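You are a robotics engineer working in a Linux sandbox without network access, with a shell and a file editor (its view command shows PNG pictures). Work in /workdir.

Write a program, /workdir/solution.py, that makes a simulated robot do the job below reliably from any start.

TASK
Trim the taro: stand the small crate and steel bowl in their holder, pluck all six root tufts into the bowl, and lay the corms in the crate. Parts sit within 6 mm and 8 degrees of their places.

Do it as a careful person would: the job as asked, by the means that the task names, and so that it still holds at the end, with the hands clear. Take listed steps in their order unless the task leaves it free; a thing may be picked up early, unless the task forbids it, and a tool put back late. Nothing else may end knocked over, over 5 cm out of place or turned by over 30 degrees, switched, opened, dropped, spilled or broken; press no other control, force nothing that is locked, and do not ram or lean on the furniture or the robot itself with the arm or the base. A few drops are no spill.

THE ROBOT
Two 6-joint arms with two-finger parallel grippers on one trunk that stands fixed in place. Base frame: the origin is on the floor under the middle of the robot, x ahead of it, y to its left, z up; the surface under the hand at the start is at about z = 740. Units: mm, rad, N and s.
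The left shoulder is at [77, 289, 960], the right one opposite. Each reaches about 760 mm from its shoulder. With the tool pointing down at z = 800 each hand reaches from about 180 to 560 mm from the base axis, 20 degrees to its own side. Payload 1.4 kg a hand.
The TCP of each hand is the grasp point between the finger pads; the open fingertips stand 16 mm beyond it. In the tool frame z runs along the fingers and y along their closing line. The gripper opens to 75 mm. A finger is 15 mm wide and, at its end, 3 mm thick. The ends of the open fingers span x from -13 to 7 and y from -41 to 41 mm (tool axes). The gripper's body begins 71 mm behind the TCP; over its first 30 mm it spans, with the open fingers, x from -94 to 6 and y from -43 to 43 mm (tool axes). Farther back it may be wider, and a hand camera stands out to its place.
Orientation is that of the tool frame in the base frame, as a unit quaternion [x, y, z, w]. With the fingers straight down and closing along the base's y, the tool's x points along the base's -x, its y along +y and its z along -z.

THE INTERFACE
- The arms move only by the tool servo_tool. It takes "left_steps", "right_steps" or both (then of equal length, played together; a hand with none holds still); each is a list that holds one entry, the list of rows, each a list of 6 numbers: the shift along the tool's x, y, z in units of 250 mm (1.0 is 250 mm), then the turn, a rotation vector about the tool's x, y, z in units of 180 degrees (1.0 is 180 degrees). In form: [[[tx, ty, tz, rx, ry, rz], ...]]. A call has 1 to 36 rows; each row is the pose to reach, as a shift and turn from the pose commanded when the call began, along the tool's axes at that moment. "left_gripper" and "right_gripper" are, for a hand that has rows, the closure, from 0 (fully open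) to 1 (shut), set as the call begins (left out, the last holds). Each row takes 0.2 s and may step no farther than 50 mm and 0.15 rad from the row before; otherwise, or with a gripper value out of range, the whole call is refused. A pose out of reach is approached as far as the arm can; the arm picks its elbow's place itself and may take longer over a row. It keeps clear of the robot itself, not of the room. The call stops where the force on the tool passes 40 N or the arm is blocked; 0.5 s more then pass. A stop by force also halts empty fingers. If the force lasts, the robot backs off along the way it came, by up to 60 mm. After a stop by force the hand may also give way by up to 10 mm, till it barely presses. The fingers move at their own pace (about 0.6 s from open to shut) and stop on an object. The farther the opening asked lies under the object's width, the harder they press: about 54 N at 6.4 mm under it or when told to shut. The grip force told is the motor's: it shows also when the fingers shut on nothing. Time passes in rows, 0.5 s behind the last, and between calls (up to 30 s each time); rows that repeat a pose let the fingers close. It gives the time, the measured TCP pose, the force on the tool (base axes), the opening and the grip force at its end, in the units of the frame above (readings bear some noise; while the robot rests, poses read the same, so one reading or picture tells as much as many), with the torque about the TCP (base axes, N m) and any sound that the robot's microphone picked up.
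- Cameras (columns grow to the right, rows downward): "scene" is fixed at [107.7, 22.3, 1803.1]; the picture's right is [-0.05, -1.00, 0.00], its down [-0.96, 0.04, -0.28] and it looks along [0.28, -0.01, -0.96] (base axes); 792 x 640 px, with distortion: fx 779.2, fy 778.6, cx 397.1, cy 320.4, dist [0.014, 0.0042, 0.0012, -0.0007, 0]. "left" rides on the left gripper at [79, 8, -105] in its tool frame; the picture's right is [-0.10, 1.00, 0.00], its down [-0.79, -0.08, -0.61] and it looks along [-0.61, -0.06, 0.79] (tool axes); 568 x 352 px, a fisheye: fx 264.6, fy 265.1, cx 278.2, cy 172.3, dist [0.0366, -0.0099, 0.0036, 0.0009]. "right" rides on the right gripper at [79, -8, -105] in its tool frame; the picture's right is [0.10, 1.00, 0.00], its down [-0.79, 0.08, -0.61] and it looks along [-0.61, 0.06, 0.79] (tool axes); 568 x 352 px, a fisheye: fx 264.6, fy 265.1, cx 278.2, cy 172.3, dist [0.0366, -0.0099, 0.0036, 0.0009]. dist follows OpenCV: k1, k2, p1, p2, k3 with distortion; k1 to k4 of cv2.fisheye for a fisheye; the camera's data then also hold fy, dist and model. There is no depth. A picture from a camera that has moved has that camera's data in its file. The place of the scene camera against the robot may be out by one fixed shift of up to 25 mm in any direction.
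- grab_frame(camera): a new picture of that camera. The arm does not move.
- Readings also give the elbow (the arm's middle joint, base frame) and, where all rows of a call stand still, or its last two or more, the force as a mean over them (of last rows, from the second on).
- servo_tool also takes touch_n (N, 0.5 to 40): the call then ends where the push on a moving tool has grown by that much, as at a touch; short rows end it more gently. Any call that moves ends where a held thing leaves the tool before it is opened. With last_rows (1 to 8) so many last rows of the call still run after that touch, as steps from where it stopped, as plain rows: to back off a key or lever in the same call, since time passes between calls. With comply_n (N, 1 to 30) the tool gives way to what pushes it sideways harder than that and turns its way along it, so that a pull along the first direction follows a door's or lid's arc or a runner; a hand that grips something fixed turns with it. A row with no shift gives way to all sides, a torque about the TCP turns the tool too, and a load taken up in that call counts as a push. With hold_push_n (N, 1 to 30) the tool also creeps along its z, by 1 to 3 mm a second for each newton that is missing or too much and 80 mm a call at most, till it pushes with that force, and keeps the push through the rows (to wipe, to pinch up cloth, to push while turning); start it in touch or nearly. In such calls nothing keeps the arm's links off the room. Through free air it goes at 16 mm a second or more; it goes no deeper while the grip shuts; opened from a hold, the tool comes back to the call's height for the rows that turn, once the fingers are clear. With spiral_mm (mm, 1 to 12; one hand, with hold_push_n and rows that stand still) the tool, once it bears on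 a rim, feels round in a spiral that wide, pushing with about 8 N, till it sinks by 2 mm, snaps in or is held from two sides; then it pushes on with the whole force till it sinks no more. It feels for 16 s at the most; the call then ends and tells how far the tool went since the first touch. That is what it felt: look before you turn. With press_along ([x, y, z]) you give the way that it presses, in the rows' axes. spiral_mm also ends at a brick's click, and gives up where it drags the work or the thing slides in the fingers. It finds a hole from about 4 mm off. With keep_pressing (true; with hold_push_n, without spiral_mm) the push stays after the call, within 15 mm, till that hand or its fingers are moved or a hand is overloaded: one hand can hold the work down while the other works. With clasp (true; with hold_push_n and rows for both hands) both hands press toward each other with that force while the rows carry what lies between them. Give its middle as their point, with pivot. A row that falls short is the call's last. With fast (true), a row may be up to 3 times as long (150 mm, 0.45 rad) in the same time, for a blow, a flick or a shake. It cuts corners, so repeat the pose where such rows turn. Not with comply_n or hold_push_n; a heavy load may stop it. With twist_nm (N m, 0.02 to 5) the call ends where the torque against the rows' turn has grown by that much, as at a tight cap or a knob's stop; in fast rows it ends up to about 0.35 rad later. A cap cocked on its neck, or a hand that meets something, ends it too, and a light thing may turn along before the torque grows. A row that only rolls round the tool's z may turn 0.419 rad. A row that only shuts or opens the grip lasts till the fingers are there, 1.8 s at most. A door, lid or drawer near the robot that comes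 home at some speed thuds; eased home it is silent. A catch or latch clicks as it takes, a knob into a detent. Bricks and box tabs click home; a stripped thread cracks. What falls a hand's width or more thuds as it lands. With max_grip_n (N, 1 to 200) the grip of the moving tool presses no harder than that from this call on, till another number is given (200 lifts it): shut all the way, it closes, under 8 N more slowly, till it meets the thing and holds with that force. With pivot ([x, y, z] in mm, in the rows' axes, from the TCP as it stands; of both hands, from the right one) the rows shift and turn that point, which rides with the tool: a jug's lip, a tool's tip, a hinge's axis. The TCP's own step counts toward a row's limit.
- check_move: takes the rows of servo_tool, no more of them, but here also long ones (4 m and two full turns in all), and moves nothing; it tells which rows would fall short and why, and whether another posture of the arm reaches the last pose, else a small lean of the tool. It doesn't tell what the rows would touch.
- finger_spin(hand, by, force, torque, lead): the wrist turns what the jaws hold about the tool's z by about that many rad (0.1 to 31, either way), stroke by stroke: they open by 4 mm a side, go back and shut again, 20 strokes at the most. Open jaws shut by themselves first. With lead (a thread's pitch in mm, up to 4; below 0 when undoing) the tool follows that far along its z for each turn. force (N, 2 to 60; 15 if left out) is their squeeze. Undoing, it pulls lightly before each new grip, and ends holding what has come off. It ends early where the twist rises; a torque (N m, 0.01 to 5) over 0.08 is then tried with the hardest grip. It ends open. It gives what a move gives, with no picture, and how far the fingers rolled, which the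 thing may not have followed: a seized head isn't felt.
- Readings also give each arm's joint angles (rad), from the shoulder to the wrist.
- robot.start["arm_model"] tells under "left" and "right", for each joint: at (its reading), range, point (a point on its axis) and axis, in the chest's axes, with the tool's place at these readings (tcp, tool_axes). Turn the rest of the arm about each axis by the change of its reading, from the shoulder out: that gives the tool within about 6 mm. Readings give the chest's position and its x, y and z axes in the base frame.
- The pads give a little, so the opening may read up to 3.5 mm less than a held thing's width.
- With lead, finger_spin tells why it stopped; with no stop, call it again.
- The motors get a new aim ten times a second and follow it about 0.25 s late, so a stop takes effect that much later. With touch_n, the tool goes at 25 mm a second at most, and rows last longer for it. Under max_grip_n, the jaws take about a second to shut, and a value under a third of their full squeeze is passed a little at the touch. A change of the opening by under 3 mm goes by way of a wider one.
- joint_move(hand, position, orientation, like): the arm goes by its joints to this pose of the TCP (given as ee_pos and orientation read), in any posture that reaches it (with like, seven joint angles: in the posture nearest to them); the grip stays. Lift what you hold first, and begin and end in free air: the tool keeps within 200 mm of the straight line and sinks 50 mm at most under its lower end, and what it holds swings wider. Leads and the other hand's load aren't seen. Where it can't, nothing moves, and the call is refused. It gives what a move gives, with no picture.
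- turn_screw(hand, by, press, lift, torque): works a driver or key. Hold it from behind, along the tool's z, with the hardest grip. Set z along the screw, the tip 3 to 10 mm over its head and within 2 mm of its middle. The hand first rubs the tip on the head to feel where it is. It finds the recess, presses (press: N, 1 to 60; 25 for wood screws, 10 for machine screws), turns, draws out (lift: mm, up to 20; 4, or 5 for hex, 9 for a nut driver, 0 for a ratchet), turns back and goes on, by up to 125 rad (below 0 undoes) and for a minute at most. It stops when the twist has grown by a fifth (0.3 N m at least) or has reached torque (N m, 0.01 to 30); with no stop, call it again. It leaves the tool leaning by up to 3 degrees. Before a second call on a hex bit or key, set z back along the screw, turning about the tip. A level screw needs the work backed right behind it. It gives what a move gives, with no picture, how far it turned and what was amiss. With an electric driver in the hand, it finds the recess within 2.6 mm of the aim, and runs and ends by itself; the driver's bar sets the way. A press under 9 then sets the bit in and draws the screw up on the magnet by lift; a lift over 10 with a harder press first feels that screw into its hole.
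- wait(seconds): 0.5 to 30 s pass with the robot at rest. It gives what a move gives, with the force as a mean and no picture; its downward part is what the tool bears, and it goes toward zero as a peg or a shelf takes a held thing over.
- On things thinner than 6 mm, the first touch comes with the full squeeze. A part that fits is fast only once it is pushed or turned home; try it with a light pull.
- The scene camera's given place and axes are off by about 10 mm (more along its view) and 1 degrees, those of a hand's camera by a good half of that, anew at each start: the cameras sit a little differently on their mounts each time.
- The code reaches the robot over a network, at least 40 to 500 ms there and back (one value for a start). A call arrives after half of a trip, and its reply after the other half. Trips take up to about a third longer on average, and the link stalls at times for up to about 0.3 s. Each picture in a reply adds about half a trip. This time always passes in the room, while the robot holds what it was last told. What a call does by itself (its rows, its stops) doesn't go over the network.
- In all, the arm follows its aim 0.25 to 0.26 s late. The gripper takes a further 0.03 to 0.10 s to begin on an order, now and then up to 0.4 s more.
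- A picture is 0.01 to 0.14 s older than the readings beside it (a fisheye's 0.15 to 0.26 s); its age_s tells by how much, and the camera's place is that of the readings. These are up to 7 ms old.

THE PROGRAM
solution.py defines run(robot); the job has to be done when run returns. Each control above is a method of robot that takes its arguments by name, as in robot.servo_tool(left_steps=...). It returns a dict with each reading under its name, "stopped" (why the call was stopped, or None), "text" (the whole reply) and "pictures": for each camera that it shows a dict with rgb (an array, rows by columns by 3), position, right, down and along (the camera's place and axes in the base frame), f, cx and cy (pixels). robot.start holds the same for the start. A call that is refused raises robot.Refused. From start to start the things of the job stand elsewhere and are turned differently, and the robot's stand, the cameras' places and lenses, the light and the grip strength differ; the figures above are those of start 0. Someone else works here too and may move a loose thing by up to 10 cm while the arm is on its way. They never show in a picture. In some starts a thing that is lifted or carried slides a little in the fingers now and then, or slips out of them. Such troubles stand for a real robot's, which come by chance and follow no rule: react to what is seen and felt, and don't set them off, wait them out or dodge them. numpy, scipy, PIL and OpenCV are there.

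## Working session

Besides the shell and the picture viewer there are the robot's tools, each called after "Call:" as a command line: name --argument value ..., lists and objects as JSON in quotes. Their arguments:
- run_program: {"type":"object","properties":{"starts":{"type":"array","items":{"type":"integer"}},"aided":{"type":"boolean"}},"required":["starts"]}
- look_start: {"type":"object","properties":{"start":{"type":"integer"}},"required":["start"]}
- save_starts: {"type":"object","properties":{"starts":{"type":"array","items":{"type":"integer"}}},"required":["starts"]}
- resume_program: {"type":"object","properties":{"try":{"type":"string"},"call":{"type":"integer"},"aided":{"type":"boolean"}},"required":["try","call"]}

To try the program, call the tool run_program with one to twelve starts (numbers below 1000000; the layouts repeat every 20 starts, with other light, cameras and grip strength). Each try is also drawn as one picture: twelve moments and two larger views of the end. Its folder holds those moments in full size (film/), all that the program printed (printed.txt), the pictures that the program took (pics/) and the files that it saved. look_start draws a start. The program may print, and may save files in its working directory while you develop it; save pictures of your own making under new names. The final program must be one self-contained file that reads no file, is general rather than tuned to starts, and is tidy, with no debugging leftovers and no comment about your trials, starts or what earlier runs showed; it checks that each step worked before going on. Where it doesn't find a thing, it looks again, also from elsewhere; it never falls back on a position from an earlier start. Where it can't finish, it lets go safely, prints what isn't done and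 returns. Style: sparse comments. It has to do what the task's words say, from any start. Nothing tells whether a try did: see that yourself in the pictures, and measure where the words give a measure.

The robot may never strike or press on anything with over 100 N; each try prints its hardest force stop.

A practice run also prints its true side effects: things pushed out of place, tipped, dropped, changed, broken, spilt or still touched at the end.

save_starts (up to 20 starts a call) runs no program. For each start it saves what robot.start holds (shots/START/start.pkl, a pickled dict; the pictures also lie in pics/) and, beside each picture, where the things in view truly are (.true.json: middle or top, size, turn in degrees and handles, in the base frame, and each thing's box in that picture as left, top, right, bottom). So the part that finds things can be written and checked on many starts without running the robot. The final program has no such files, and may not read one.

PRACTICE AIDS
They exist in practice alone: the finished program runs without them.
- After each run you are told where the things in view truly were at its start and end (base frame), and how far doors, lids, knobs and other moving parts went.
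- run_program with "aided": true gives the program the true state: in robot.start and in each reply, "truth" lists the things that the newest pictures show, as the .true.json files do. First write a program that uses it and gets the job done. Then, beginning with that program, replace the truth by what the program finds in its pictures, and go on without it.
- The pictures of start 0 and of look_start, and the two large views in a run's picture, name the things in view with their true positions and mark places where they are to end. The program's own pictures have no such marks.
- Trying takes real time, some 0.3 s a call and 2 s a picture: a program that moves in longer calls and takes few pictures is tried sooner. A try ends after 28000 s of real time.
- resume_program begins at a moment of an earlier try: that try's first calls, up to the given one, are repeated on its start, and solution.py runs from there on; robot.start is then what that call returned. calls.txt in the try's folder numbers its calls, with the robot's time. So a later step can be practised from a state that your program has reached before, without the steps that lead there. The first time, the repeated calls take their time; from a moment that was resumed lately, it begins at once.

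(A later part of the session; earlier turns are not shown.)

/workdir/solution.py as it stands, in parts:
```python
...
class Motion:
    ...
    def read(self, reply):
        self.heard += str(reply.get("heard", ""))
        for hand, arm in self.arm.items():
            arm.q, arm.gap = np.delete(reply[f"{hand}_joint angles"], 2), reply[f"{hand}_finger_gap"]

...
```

Call:
run_program --starts '[416,417,418,419,429,431,436,439]'

```text
start 416: the program ran to its end; ended at 1143 s after 408 calls; force stops 0; side effects: none; picture: runs/026_start416/film.png
truly, at the start (base frame, mm): small crate middle [510.0, 470.0, 777.0], turned -8.0 degrees; steel bowl middle [485.0, -331.0, 771.0], turned -168.0 degrees; taro corm middle [462.0, 268.0, 761.0], turned -41.0 degrees; root tuft middle [469.0, 277.0, 796.0], turned -41.0 degrees; taro corm middle [377.0, 154.0, 760.0], turned 15.0 degrees; root tuft middle [379.0, 143.0, 791.0], turned 15.0 degrees; taro corm middle [400.0, 72.0, 759.0], turned 2.0 degrees; root tuft middle [399.0, 73.0, 793.0], turned 2.0 degrees; taro corm middle [438.0, -18.0, 758.0], turned -21.0 degrees; root tuft middle [427.0, -27.0, 786.0], turned -21.0 degrees; taro corm middle [374.0, -94.0, 760.0], turned 2.0 degrees; root tuft middle [371.0, -98.0, 794.0], turned 2.0 degrees; taro corm middle [401.0, -183.0, 759.0], turned 33.0 degrees; root tuft middle [393.0, -171.0, 789.0], turned 33.0 degrees
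truly, at the end (base frame, mm): small crate middle [566.0, 107.0, 781.0], turned -90.0 degrees; steel bowl middle [569.0, -94.0, 775.0], turned -117.0 degrees; taro corm middle [521.0, 46.0, 771.0], turned 32.0 degrees; root tuft middle [540.0, -120.0, 762.0], turned -14.0 degrees; taro corm middle [544.0, 181.0, 769.0], turned -157.0 degrees; root tuft middle [546.0, -69.0, 760.0], turned 27.0 degrees; taro corm middle [606.0, 37.0, 768.0], turned 82.0 degrees; root tuft middle [577.0, -74.0, 760.0], turned -36.0 degrees; taro corm middle [599.0, 100.0, 768.0], turned 87.0 degrees; root tuft middle [604.0, -99.0, 760.0], turned -76.0 degrees; taro corm middle [601.0, 172.0, 769.0], turned 79.0 degrees; root tuft middle [585.0, -119.0, 759.0], turned 133.0 degrees; taro corm middle [547.0, 115.0, 768.0], turned -92.0 degrees; root tuft middle [558.0, -95.0, 764.0], turned 24.0 degrees
Done.

start 417: the program ran to its end; ended at 1014 s after 388 calls; force stops 0; side effects: none; picture: runs/026_start417/film.png
truly, at the start (base frame, mm): small crate middle [668.0, 341.0, 777.0], turned -180.0 degrees; steel bowl middle [562.0, -443.0, 771.0], turned -164.0 degrees; taro corm middle [422.0, 152.0, 761.0], turned -40.0 degrees; root tuft middle [428.0, 161.0, 796.0], turned -40.0 degrees; taro corm middle [427.0, 54.0, 760.0], turned 15.0 degrees; root tuft middle [429.0, 43.0, 791.0], turned 15.0 degrees; taro corm middle [450.0, -28.0, 759.0], turned 2.0 degrees; root tuft middle [449.0, -27.0, 793.0], turned 2.0 degrees; taro corm middle [458.0, -198.0, 758.0], turned 0.0 degrees; root tuft middle [451.0, -210.0, 786.0], turned 0.0 degrees; taro corm middle [554.0, -291.0, 760.0], turned 15.0 degrees; root tuft middle [552.0, -299.0,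 793.0], turned 15.0 degrees; taro corm middle [414.0, -318.0, 759.0], turned 5.0 degrees; root tuft middle [413.0, -304.0, 789.0], turned 5.0 degrees
truly, at the end (base frame, mm): small crate middle [619.0, 11.0, 781.0], turned 90.0 degrees; steel bowl middle [619.0, -195.0, 775.0], turned -130.0 degrees; taro corm middle [660.0, -61.0, 769.0], turned -159.0 degrees; root tuft middle [625.0, -219.0, 760.0], turned 3.0 degrees; taro corm middle [598.0, 73.0, 769.0], turned -151.0 degrees; root tuft middle [608.0, -173.0, 760.0], turned -10.0 degrees; taro corm middle [587.0, -62.0, 768.0], turned -14.0 degrees; root tuft middle [652.0, -213.0, 761.0], turned -35.0 degrees; taro corm middle [662.0, 71.0, 768.0], turned -60.0 degrees; root tuft middle [637.0, -188.0, 760.0], turned -55.0 degrees; taro corm middle [587.0, 3.0, 769.0], turned 2.0 degrees; root tuft middle [601.0, -225.0, 759.0], turned 28.0 degrees; taro corm middle [655.0, 5.0, 768.0], turned 110.0 degrees; root tuft middle [603.0, -197.0, 764.0], turned 15.0 degrees
Done.

start 418: the program ran to its end; ended at 999 s after 408 calls; force stops 0; side effects: none; picture: runs/026_start418/film.png
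truly, at the start (base frame, mm): small crate middle [457.0, 263.0, 777.0], turned -132.0 degrees; steel bowl middle [488.0, -427.0, 771.0], turned 89.0 degrees; taro corm middle [318.0, 55.0, 761.0], turned 2.0 degrees; root tuft middle [316.0, 66.0, 796.0], turned 2.0 degrees; taro corm middle [327.0, -46.0, 760.0], turned 15.0 degrees; root tuft middle [329.0, -57.0, 791.0], turned 15.0 degrees; taro corm middle [350.0, -128.0, 759.0], turned 2.0 degrees; root tuft middle [349.0, -127.0, 793.0], turned 2.0 degrees; taro corm middle [309.0, -258.0, 758.0], turned -17.0 degrees; root tuft middle [298.0, -267.0, 786.0], turned -17.0 degrees; taro corm middle [349.0, -522.0, 760.0], turned 38.0 degrees; root tuft middle [349.0, -527.0, 794.0], turned 38.0 degrees; taro corm middle [312.0, -416.0, 759.0], turned 36.0 degrees; root tuft middle [303.0, -405.0, 789.0], turned 36.0 degrees; leaflet middle [771.0, -266.0, 873.0], turned -106.0 degrees
truly, at the end (base frame, mm): small crate middle [519.0, -91.0, 781.0], turned 90.0 degrees; steel bowl middle [518.0, -295.0, 775.0], turned 108.0 degrees; taro corm middle [490.0, -158.0, 769.0], turned 92.0 degrees; root tuft middle [514.0, -282.0, 760.0], turned 71.0 degrees; taro corm middle [553.0, -20.0, 769.0], turned 95.0 degrees; root tuft middle [552.0, -296.0, 760.0], turned 29.0 degrees; taro corm middle [476.0, -27.0, 768.0], turned 9.0 degrees; root tuft middle [521.0, -329.0, 761.0], turned -72.0 degrees; taro corm middle [499.0, -93.0, 769.0], turned 1.0 degrees; root tuft middle [491.0, -316.0, 759.0], turned -74.0 degrees; taro corm middle [546.0, -92.0, 769.0], turned -57.0 degrees; root tuft middle [533.0, -258.0, 763.0], turned 179.0 degrees; taro corm middle [551.0, -159.0, 768.0], turned 110.0 degrees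; root tuft middle [483.0, -285.0, 760.0], turned -48.0 degrees
Done.

start 419: the program ran to its end; ended at 1124 s after 409 calls; force stops 0; side effects: none; picture: runs/026_start419/film.png
truly, at the start (base frame, mm): small crate middle [715.0, 248.0, 777.0], turned 67.0 degrees; steel bowl middle [543.0, -499.0, 771.0], turned -140.0 degrees; taro corm middle [447.0, 138.0, 761.0], turned 6.0 degrees; root tuft middle [445.0, 149.0, 796.0], turned 6.0 degrees; taro corm middle [427.0, 4.0, 760.0], turned 15.0 degrees; root tuft middle [429.0, -7.0, 791.0], turned 15.0 degrees; taro corm middle [450.0, -78.0, 759.0], turned 2.0 degrees; root tuft middle [449.0, -77.0, 793.0], turned 2.0 degrees; taro corm middle [482.0, -225.0, 758.0], turned -38.0 degrees; root tuft middle [469.0, -230.0, 786.0], turned -38.0 degrees; taro corm middle [386.0, -432.0, 760.0], turned -23.0 degrees; root tuft middle [381.0, -435.0, 794.0], turned -23.0 degrees; taro corm middle [441.0, -323.0, 759.0], turned -12.0 degrees; root tuft middle [444.0, -309.0, 789.0], turned -12.0 degrees
truly, at the end (base frame, mm): small crate middle [617.0, -43.0, 781.0], turned 90.0 degrees; steel bowl middle [619.0, -245.0, 775.0], turned -106.0 degrees; taro corm middle [583.0, -102.0, 771.0], turned 176.0 degrees; root tuft middle [601.0, -275.0, 761.0], turned -23.0 degrees; taro corm middle [645.0, -105.0, 769.0], turned -17.0 degrees; root tuft middle [656.0, -244.0, 760.0], turned -12.0 degrees; taro corm middle [586.0, -41.0, 768.0], turned -172.0 degrees; root tuft middle [642.0, -216.0, 760.0], turned -79.0 degrees; taro corm middle [588.0, 10.0, 768.0], turned -9.0 degrees; root tuft middle [600.0, -227.0, 760.0], turned -102.0 degrees; taro corm middle [645.0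, 17.0, 769.0], turned -67.0 degrees; root tuft middle [631.0, -245.0, 760.0], turned -20.0 degrees; taro corm middle [653.0, -43.0, 768.0], turned 12.0 degrees; root tuft middle [635.0, -272.0, 761.0], turned -65.0 degrees
Done.

start 429: the program ran to its end; ended at 989 s after 419 calls; force stops 0; side effects: none; picture: runs/026_start429/film.png
truly, at the start (base frame, mm): small crate middle [368.0, 500.0, 777.0], turned -67.0 degrees; steel bowl middle [360.0, -319.0, 771.0], turned -170.0 degrees; taro corm middle [206.0, 259.0, 761.0], turned -12.0 degrees; root tuft middle [207.0, 270.0, 796.0], turned -12.0 degrees; taro corm middle [227.0, 154.0, 760.0], turned 15.0 degrees; root tuft middle [229.0, 143.0, 791.0], turned 15.0 degrees; taro corm middle [250.0, 72.0, 759.0], turned 2.0 degrees; root tuft middle [249.0, 73.0, 793.0], turned 2.0 degrees; taro corm middle [281.0, -48.0, 758.0], turned -4.0 degrees; root tuft middle [273.0, -60.0, 786.0], turned -4.0 degrees; taro corm middle [204.0, -325.0, 760.0], turned -179.0 degrees; root tuft middle [208.0, -321.0, 794.0], turned -179.0 degrees; taro corm middle [231.0, -162.0, 759.0], turned 15.0 degrees; root tuft middle [227.0, -148.0, 789.0], turned 15.0 degrees; leaflet middle [656.0, 122.0, 873.0], turned -98.0 degrees
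truly, at the end (base frame, mm): small crate middle [422.0, 107.0, 781.0], turned -90.0 degrees; steel bowl middle [420.0, -94.0, 775.0], turned -159.0 degrees; taro corm middle [392.0, 107.0, 769.0], turned 148.0 degrees; root tuft middle [417.0, -129.0, 761.0], turned -13.0 degrees; taro corm middle [390.0, 176.0, 769.0], turned 90.0 degrees; root tuft middle [402.0, -66.0, 760.0], turned 100.0 degrees; taro corm middle [455.0, 177.0, 768.0], turned -91.0 degrees; root tuft middle [420.0, -103.0, 760.0], turned 99.0 degrees; taro corm middle [447.0, 39.0, 769.0], turned 61.0 degrees; root tuft middle [445.0, -82.0, 759.0], turned 16.0 degrees; taro corm middle [454.0, 106.0, 769.0], turned 105.0 degrees; root tuft middle [443.0, -119.0, 763.0], turned -175.0 degrees; taro corm middle [385.0, 39.0, 768.0], turned 77.0 degrees; root tuft middle [384.0, -100.0, 761.0], turned 48.0 degrees
Done.

start 431: the program ran to its end; ended at 1142 s after 457 calls; force stops 0; side effects: none; picture: runs/026_start431/film.png
truly, at the start (base frame, mm): small crate middle [380.0, 252.0, 777.0], turned -103.0 degrees; steel bowl middle [526.0, -451.0, 771.0], turned 137.0 degrees; taro corm middle [384.0, 76.0, 761.0], turned 0.0 degrees; root tuft middle [383.0, 87.0, 796.0], turned 0.0 degrees; taro corm middle [277.0, -46.0, 760.0], turned 15.0 degrees; root tuft middle [279.0, -57.0, 791.0], turned 15.0 degrees; taro corm middle [300.0, -128.0, 759.0], turned 2.0 degrees; root tuft middle [299.0, -127.0, 793.0], turned 2.0 degrees; taro corm middle [283.0, -205.0, 758.0], turned -32.0 degrees; root tuft middle [271.0, -211.0, 786.0], turned -32.0 degrees; taro corm middle [254.0, -284.0, 760.0], turned 0.0 degrees; root tuft middle [250.0, -288.0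, 794.0], turned 0.0 degrees; taro corm middle [347.0, -375.0, 759.0], turned -12.0 degrees; root tuft middle [350.0, -361.0, 789.0], turned -12.0 degrees
truly, at the end (base frame, mm): small crate middle [466.0, -91.0, 781.0], turned -90.0 degrees; steel bowl middle [469.0, -295.0, 775.0], turned 167.0 degrees; taro corm middle [439.0, -160.0, 769.0], turned 113.0 degrees; root tuft middle [439.0, -272.0, 761.0], turned -127.0 degrees; taro corm middle [435.0, -91.0, 769.0], turned -84.0 degrees; root tuft middle [506.0, -300.0, 760.0], turned -13.0 degrees; taro corm middle [494.0, -25.0, 768.0], turned 62.0 degrees; root tuft middle [448.0, -296.0, 760.0], turned -30.0 degrees; taro corm middle [435.0, -27.0, 768.0], turned -69.0 degrees; root tuft middle [465.0, -316.0, 760.0], turned -178.0 degrees; taro corm middle [496.0, -90.0, 769.0], turned 166.0 degrees; root tuft middle [479.0, -262.0, 760.0], turned 41.0 degrees; taro corm middle [501.0, -160.0, 768.0], turned 95.0 degrees; root tuft middle [474.0, -288.0, 760.0], turned 89.0 degrees
Setback: right hand out of reach, approached as far as the arm can
Done.

start 436: the program ran to its end; ended at 1064 s after 431 calls; force stops 0; side effects: none; picture: runs/026_start436/film.png
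truly, at the start (base frame, mm): small crate middle [510.0, 470.0, 777.0], turned -8.0 degrees; steel bowl middle [485.0, -331.0, 771.0], turned -168.0 degrees; taro corm middle [462.0, 268.0, 761.0], turned -41.0 degrees; root tuft middle [469.0, 277.0, 796.0], turned -41.0 degrees; taro corm middle [377.0, 154.0, 760.0], turned 15.0 degrees; root tuft middle [379.0, 143.0, 791.0], turned 15.0 degrees; taro corm middle [400.0, 72.0, 759.0], turned 2.0 degrees; root tuft middle [399.0, 73.0, 793.0], turned 2.0 degrees; taro corm middle [438.0, -18.0, 758.0], turned -21.0 degrees; root tuft middle [427.0, -27.0, 786.0], turned -21.0 degrees; taro corm middle [374.0, -94.0, 760.0], turned 2.0 degrees; root tuft middle [371.0, -98.0, 794.0], turned 2.0 degrees; taro corm middle [401.0, -183.0, 759.0], turned 33.0 degrees; root tuft middle [393.0, -171.0, 789.0], turned 33.0 degrees
truly, at the end (base frame, mm): small crate middle [566.0, 107.0, 781.0], turned -90.0 degrees; steel bowl middle [569.0, -94.0, 775.0], turned -119.0 degrees; taro corm middle [541.0, 33.0, 769.0], turned 148.0 degrees; root tuft middle [586.0, -63.0, 761.0], turned -133.0 degrees; taro corm middle [543.0, 102.0, 769.0], turned 105.0 degrees; root tuft middle [541.0, -80.0, 760.0], turned 35.0 degrees; taro corm middle [543.0, 180.0, 768.0], turned -167.0 degrees; root tuft middle [590.0, -122.0, 760.0], turned 74.0 degrees; taro corm middle [602.0, 170.0, 768.0], turned -134.0 degrees; root tuft middle [593.0, -90.0, 760.0], turned -11.0 degrees; taro corm middle [606.0, 109.0, 769.0], turned -73.0 degrees; root tuft middle [557.0, -61.0, 760.0], turned 113.0 degrees; taro corm middle [599.0, 35.0, 768.0], turned 0.0 degrees; root tuft middle [553.0, -111.0, 761.0], turned 36.0 degrees
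Done.

start 439: the program ran to its end; ended at 1196 s after 424 calls; force stops 0; side effects: none; picture: runs/026_start439/film.png
truly, at the start (base frame, mm): small crate middle [715.0, 248.0, 777.0], turned 67.0 degrees; steel bowl middle [543.0, -499.0, 771.0], turned -140.0 degrees; taro corm middle [447.0, 138.0, 761.0], turned 6.0 degrees; root tuft middle [445.0, 149.0, 796.0], turned 6.0 degrees; taro corm middle [427.0, 4.0, 760.0], turned 15.0 degrees; root tuft middle [429.0, -7.0, 791.0], turned 15.0 degrees; taro corm middle [450.0, -78.0, 759.0], turned 2.0 degrees; root tuft middle [449.0, -77.0, 793.0], turned 2.0 degrees; taro corm middle [482.0, -225.0, 758.0], turned -38.0 degrees; root tuft middle [469.0, -230.0, 786.0], turned -38.0 degrees; taro corm middle [386.0, -432.0, 760.0], turned -23.0 degrees; root tuft middle [381.0, -435.0, 794.0], turned -23.0 degrees; taro corm middle [441.0, -323.0, 759.0], turned -12.0 degrees; root tuft middle [444.0, -309.0, 789.0], turned -12.0 degrees
truly, at the end (base frame, mm): small crate middle [617.0, -37.0, 781.0], turned 90.0 degrees; steel bowl middle [619.0, -245.0, 775.0], turned -105.0 degrees; taro corm middle [587.0, 19.0, 771.0], turned -164.0 degrees; root tuft middle [592.0, -263.0, 761.0], turned 9.0 degrees; taro corm middle [593.0, -106.0, 770.0], turned 15.0 degrees; root tuft middle [654.0, -242.0, 760.0], turned -15.0 degrees; taro corm middle [644.0, -104.0, 769.0], turned -130.0 degrees; root tuft middle [618.0, -234.0, 761.0], turned -13.0 degrees; taro corm middle [640.0, 16.0, 768.0], turned -145.0 degrees; root tuft middle [629.0, -259.0, 760.0], turned -141.0 degrees; taro corm middle [585.0, -39.0, 770.0], turned -27.0 degrees; root tuft middle [638.0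, -219.0, 760.0], turned 69.0 degrees; taro corm middle [648.0, -39.0, 768.0], turned 8.0 degrees; root tuft middle [587.0, -233.0, 760.0], turned -132.0 degrees
Done.
```

```bash
cd /workdir
for r in 024_start411 026_start431 026_start429; do echo $r; ls runs/$r/pics | grep png | sed 's/.png//;s/_left/L/;s/_right/R/' | head -42 | tr '\n' ' '; echo; done; ls runs/024_start408/pics | grep png | sed 's/.png//;s/_left/L/;s/_right/R/' | sed -n 20,50p | tr '\n' ' '; echo; sed -n '/^class Planner/,$p' src/3_world.py; grep -n "class Robot" -A14 src/3_world.py
```

```text
024_start411
000L 000R 000_scene 005L 008L 010L 013R 015R 018R 021L 023L 026L 029L 031L 034L 038R 040R 046L 048L 051L 053R 056R 058R 061L 063L 066L 068L 071L 074L 078R 080R 083R 085R 088R 091R 095L 097L 107R 108L 114R 118L 121L 
026_start431
000L 000R 000_scene 005L 008L 010L 013R 015R 018R 021L 023L 026L 028L 031L 034L 038R 040R 046L 048L 051L 053R 056R 058R 061L 063L 066L 068L 071L 073L 077R 080R 082R 085R 087R 090R 094L 096L 106R 107L 112R 117L 120L 
026_start429
000L 000R 000_scene 005L 007L 010L 012R 015R 017R 020L 022L 025L 028L 030L 033L 037R 039R 042R 044R 047R 049R 054L 056L 064R 065L 071R 076L 079L 082R 085R 087R 090R 100L 101R 104L 105R 111L 116R 118R 122L 124L 128R 
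050R 052R 057L 059L 072R 073L 079R 084L 086L 090R 092R 095R 097R 102L 104L 107L 109R 111R 114R 116L 120R 122R 131L 132R 137L 142R 144R 148L 150L 154R 156R 
class Planner:
    """Rates poses and finds ways among the things that are known."""

    def __init__(self):
        self.things = [Trunk(np.eye(4))]
        self.floor = TABLE_Z + 110
        self.random, self.whim = np.random.default_rng(0), 0.0
        self.offset = {hand: np.zeros(6) for hand in SIDE}

    def dither(self, count=None):
        """Random costs that grow with the whim, so that a step that failed is tried another way."""
        return self.whim * self.random.random(count)

    def room(self, hand, T):
        return ik(hand, T, self.offset[hand])[1]

    def of_kind(self, kind):
        return [thing for thing in self.things if isinstance(thing, kind)]

    def distance(self, P, skip=()):
        """Distance of points to the nearest thing, as far as it is under 90 mm."""
        flat = P.reshape(-1, 3)
        d = np.full(len(flat), 90.0)
        for thing in self.things:
            near = np.flatnonzero(norm(flat - thing.at) < thing.reach + 90)
            if thing not in skip and len(near):
                d[near] = np.minimum(d[near], thing.distance(apply(inv(thing.T), flat[near])))
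        return d.reshape(P.shape[:-1])

    def inland(self, P):
        """How far points lie inside the table's edges."""
        middle, half = TABLE_TOP
        return -box_distance(apply(inv(self.of_kind(Holder)[0].T), P)[..., :2], middle[:2], half[:2])

    def clearance(self, hand, q, tool, skip=(), other=None):
        """Free space around an arm in postures q; `other` holds the spheres of the other arm."""
        P, r = arm_spheres(hand, q, tool)
        d = np.minimum(self.distance(P, skip), P[..., 2] - self.floor + 6)
        d[:, 0] = 200
        if other is not None:
            d = np.minimum(d, [(cdist(p, other[0]) - other[1]).min(1) for p in P])
        return (d - r).min(1)

    def rate(self, hand, stages, cost=0.0, skip=(), other=None, enough=1):
        """Costs of candidates that each pass through stages of (poses, tool spheres).

        Infinite for those that won't do, and for some of those beyond the `enough` cheapest.
        """
        cost, postures = cost + self.dither(len(stages[0][0])), []
        for T, _ in stages:
            q, room = ik(hand, T, self.offset[hand])
            cost = np.where(room > 0.02, cost + 4 * np.exp(-np.abs(room) / 0.07) / len(stages), np.inf)
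            postures.append(q)
        total, order = np.full(len(cost), np.inf), np.argsort(cost)[:np.isfinite(cost).sum()]
        for first in range(0, len(order), 100):
            part = order[first:first + 100]
            if (total < cost[part[0]] + first / 500).sum() >= enough:
                break
            total[part] = cost[part]
            for q, (_, tool) in zip(postures, stages):
                if len(part):
                    free = self.clearance(hand, q[part], tool, skip, other)
                    total[part] += np.where(free > 0, 8 * np.exp(-np.abs(free) / 5) / np.sqrt(len(stages)), np.inf)
                    part = part[free > 0]
        return total

    def raised(self, hand, q, z, pull):
        T = fk(hand, q)
        inward = unit((shoulder(hand) - T[:3, 3]) * [1, 1, 0]) * pull
        q = ik(hand, shift(inward + UP * max(z - T[2, 3], 0)) @ T)[0]
        return np.clip(q, Q_LOW - self.offset[hand] + 0.03, Q_HIGH - self.offset[hand] - 0.03)

    def route(self, hand, start, goal, tool, other, margin, hold=None):
        """Legs in joint space from start to goal, as low as will clear everything, that keep a load over the table."""
        top = max(fk(hand, q)[2, 3] for q in (start, goal))
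        ways = [[start, goal]]
        for lift, pull in itertools.product((0, 20, 45, 75, 120, 180), (0, 35, 70)):
            a, b = (self.raised(hand, q, top + lift, pull) for q in (start, goal))
            ways += [[start, a, b, goal], [start, a, goal], [start, b, goal]]
        a, b = (self.raised(hand, q, top + 100, 40) for q in (start, goal))
        for r, z, tilt in itertools.product((230, 320), (900, 980), (0.2, 0.9)):
            via = ik(hand, pointing([shoulder(hand)[0] + r, shoulder(hand)[1], z], 0.0, tilt))[0]
            ways.append([start, a, np.r_[a[0], via[1:]], np.r_[b[0], via[1:]], b, goal])
        best = (-np.inf, None)
        for way in ways:
            legs = [np.linspace(a, b, int(np.abs(b - a).max() / 0.04) + 3)
                    for a, b in zip(way, way[1:]) if np.abs(b - a).max() > 1e-4] or [np.array([start, goal])]
            path = np.vstack(legs)
            free = self.clearance(hand, path, tool, other=other)
            gone = np.r_[0, np.cumsum(norm(np.diff(fk(hand, path)[:, :3, 3], axis=0)))]
            wanted = np.minimum(margin, np.minimum(free[0] + 0.25 * gone, free[-1] + 0.25 * (gone[-1] - gone)) - 2)
            spare = (free - wanted).min()
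            if hold is not None:
                inland = self.inland((fk(hand, path) @ hold)[:, :3, 3])
                spare = min(spare, 0.1 * (inland.min() + 8 - min(80, inland[0], inland[-1])))
            if spare >= 0:
                return legs
            if spare > best[0] and free.min() > min(4, free[0] - 2, free[-1] - 2):
                best = (spare, legs)
        if best[1] is None:
            raise NoPose(f"no free way for the {hand} arm")
        return best[1]


def shortlist(cost, what):
    """Indices of the few cheapest candidates."""
    if not np.isfinite(cost).any():
        raise NoPose(f"no free pose to {what}")
    return np.argsort(cost)[:min(np.isfinite(cost).sum(), 10)]


def cheapest(cost, what):
    return shortlist(cost, what)[0]
```

View /workdir/runs/024_start408/film.png

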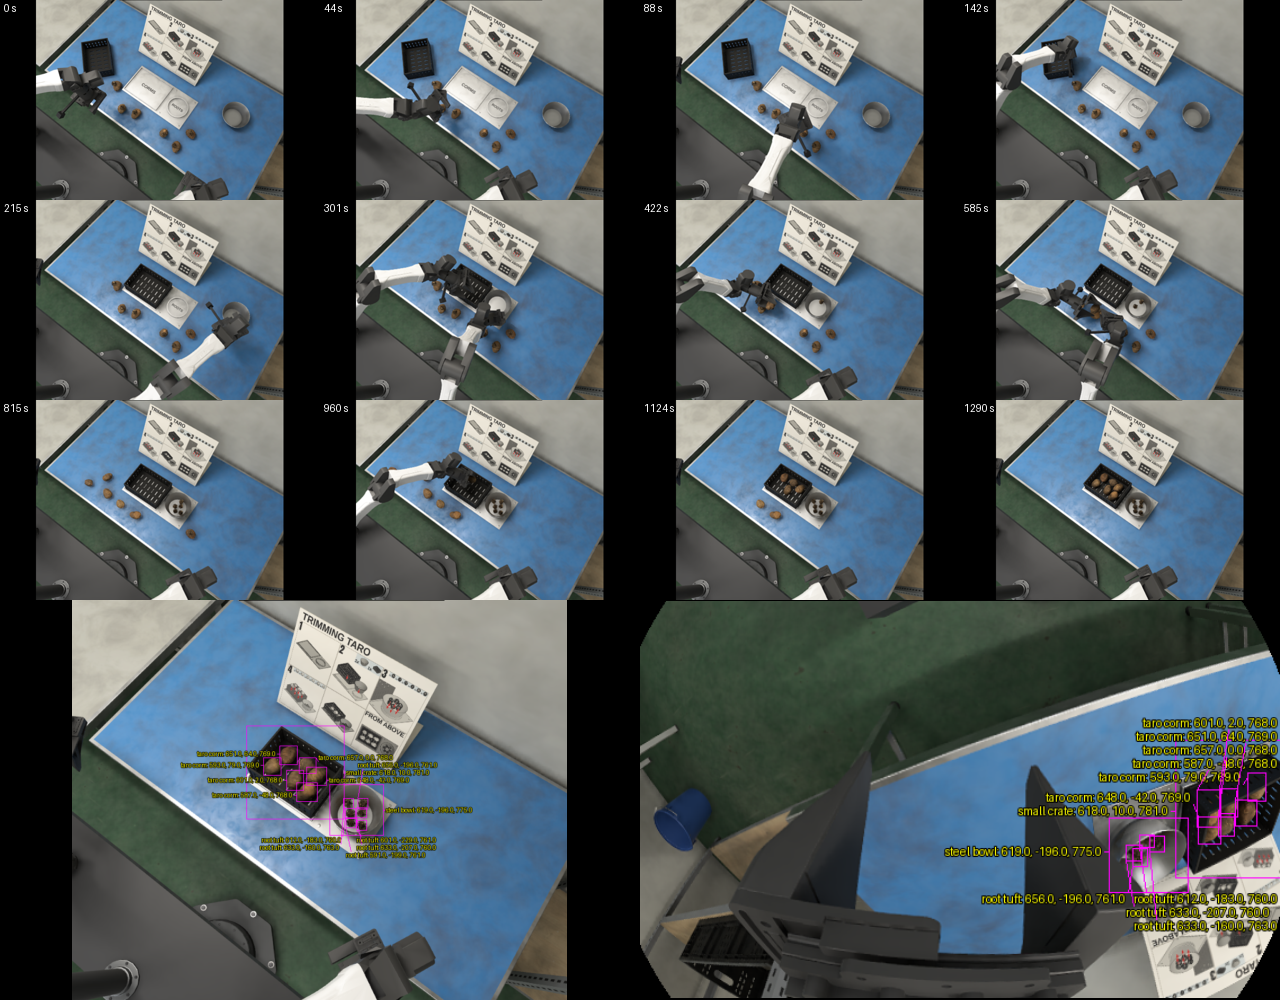

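```bash
cd /workdir && cmp solution.py sol_clean_023.py && echo identical && wc -l solution.py && python -c "import ast;ast.parse(open('solution.py').read());print('parses')" && grep -nE "open\(|imwrite|np\.save|np\.load|pickle|truth" solution.py || true
```

```text
identical
2064 solution.py
parses
```

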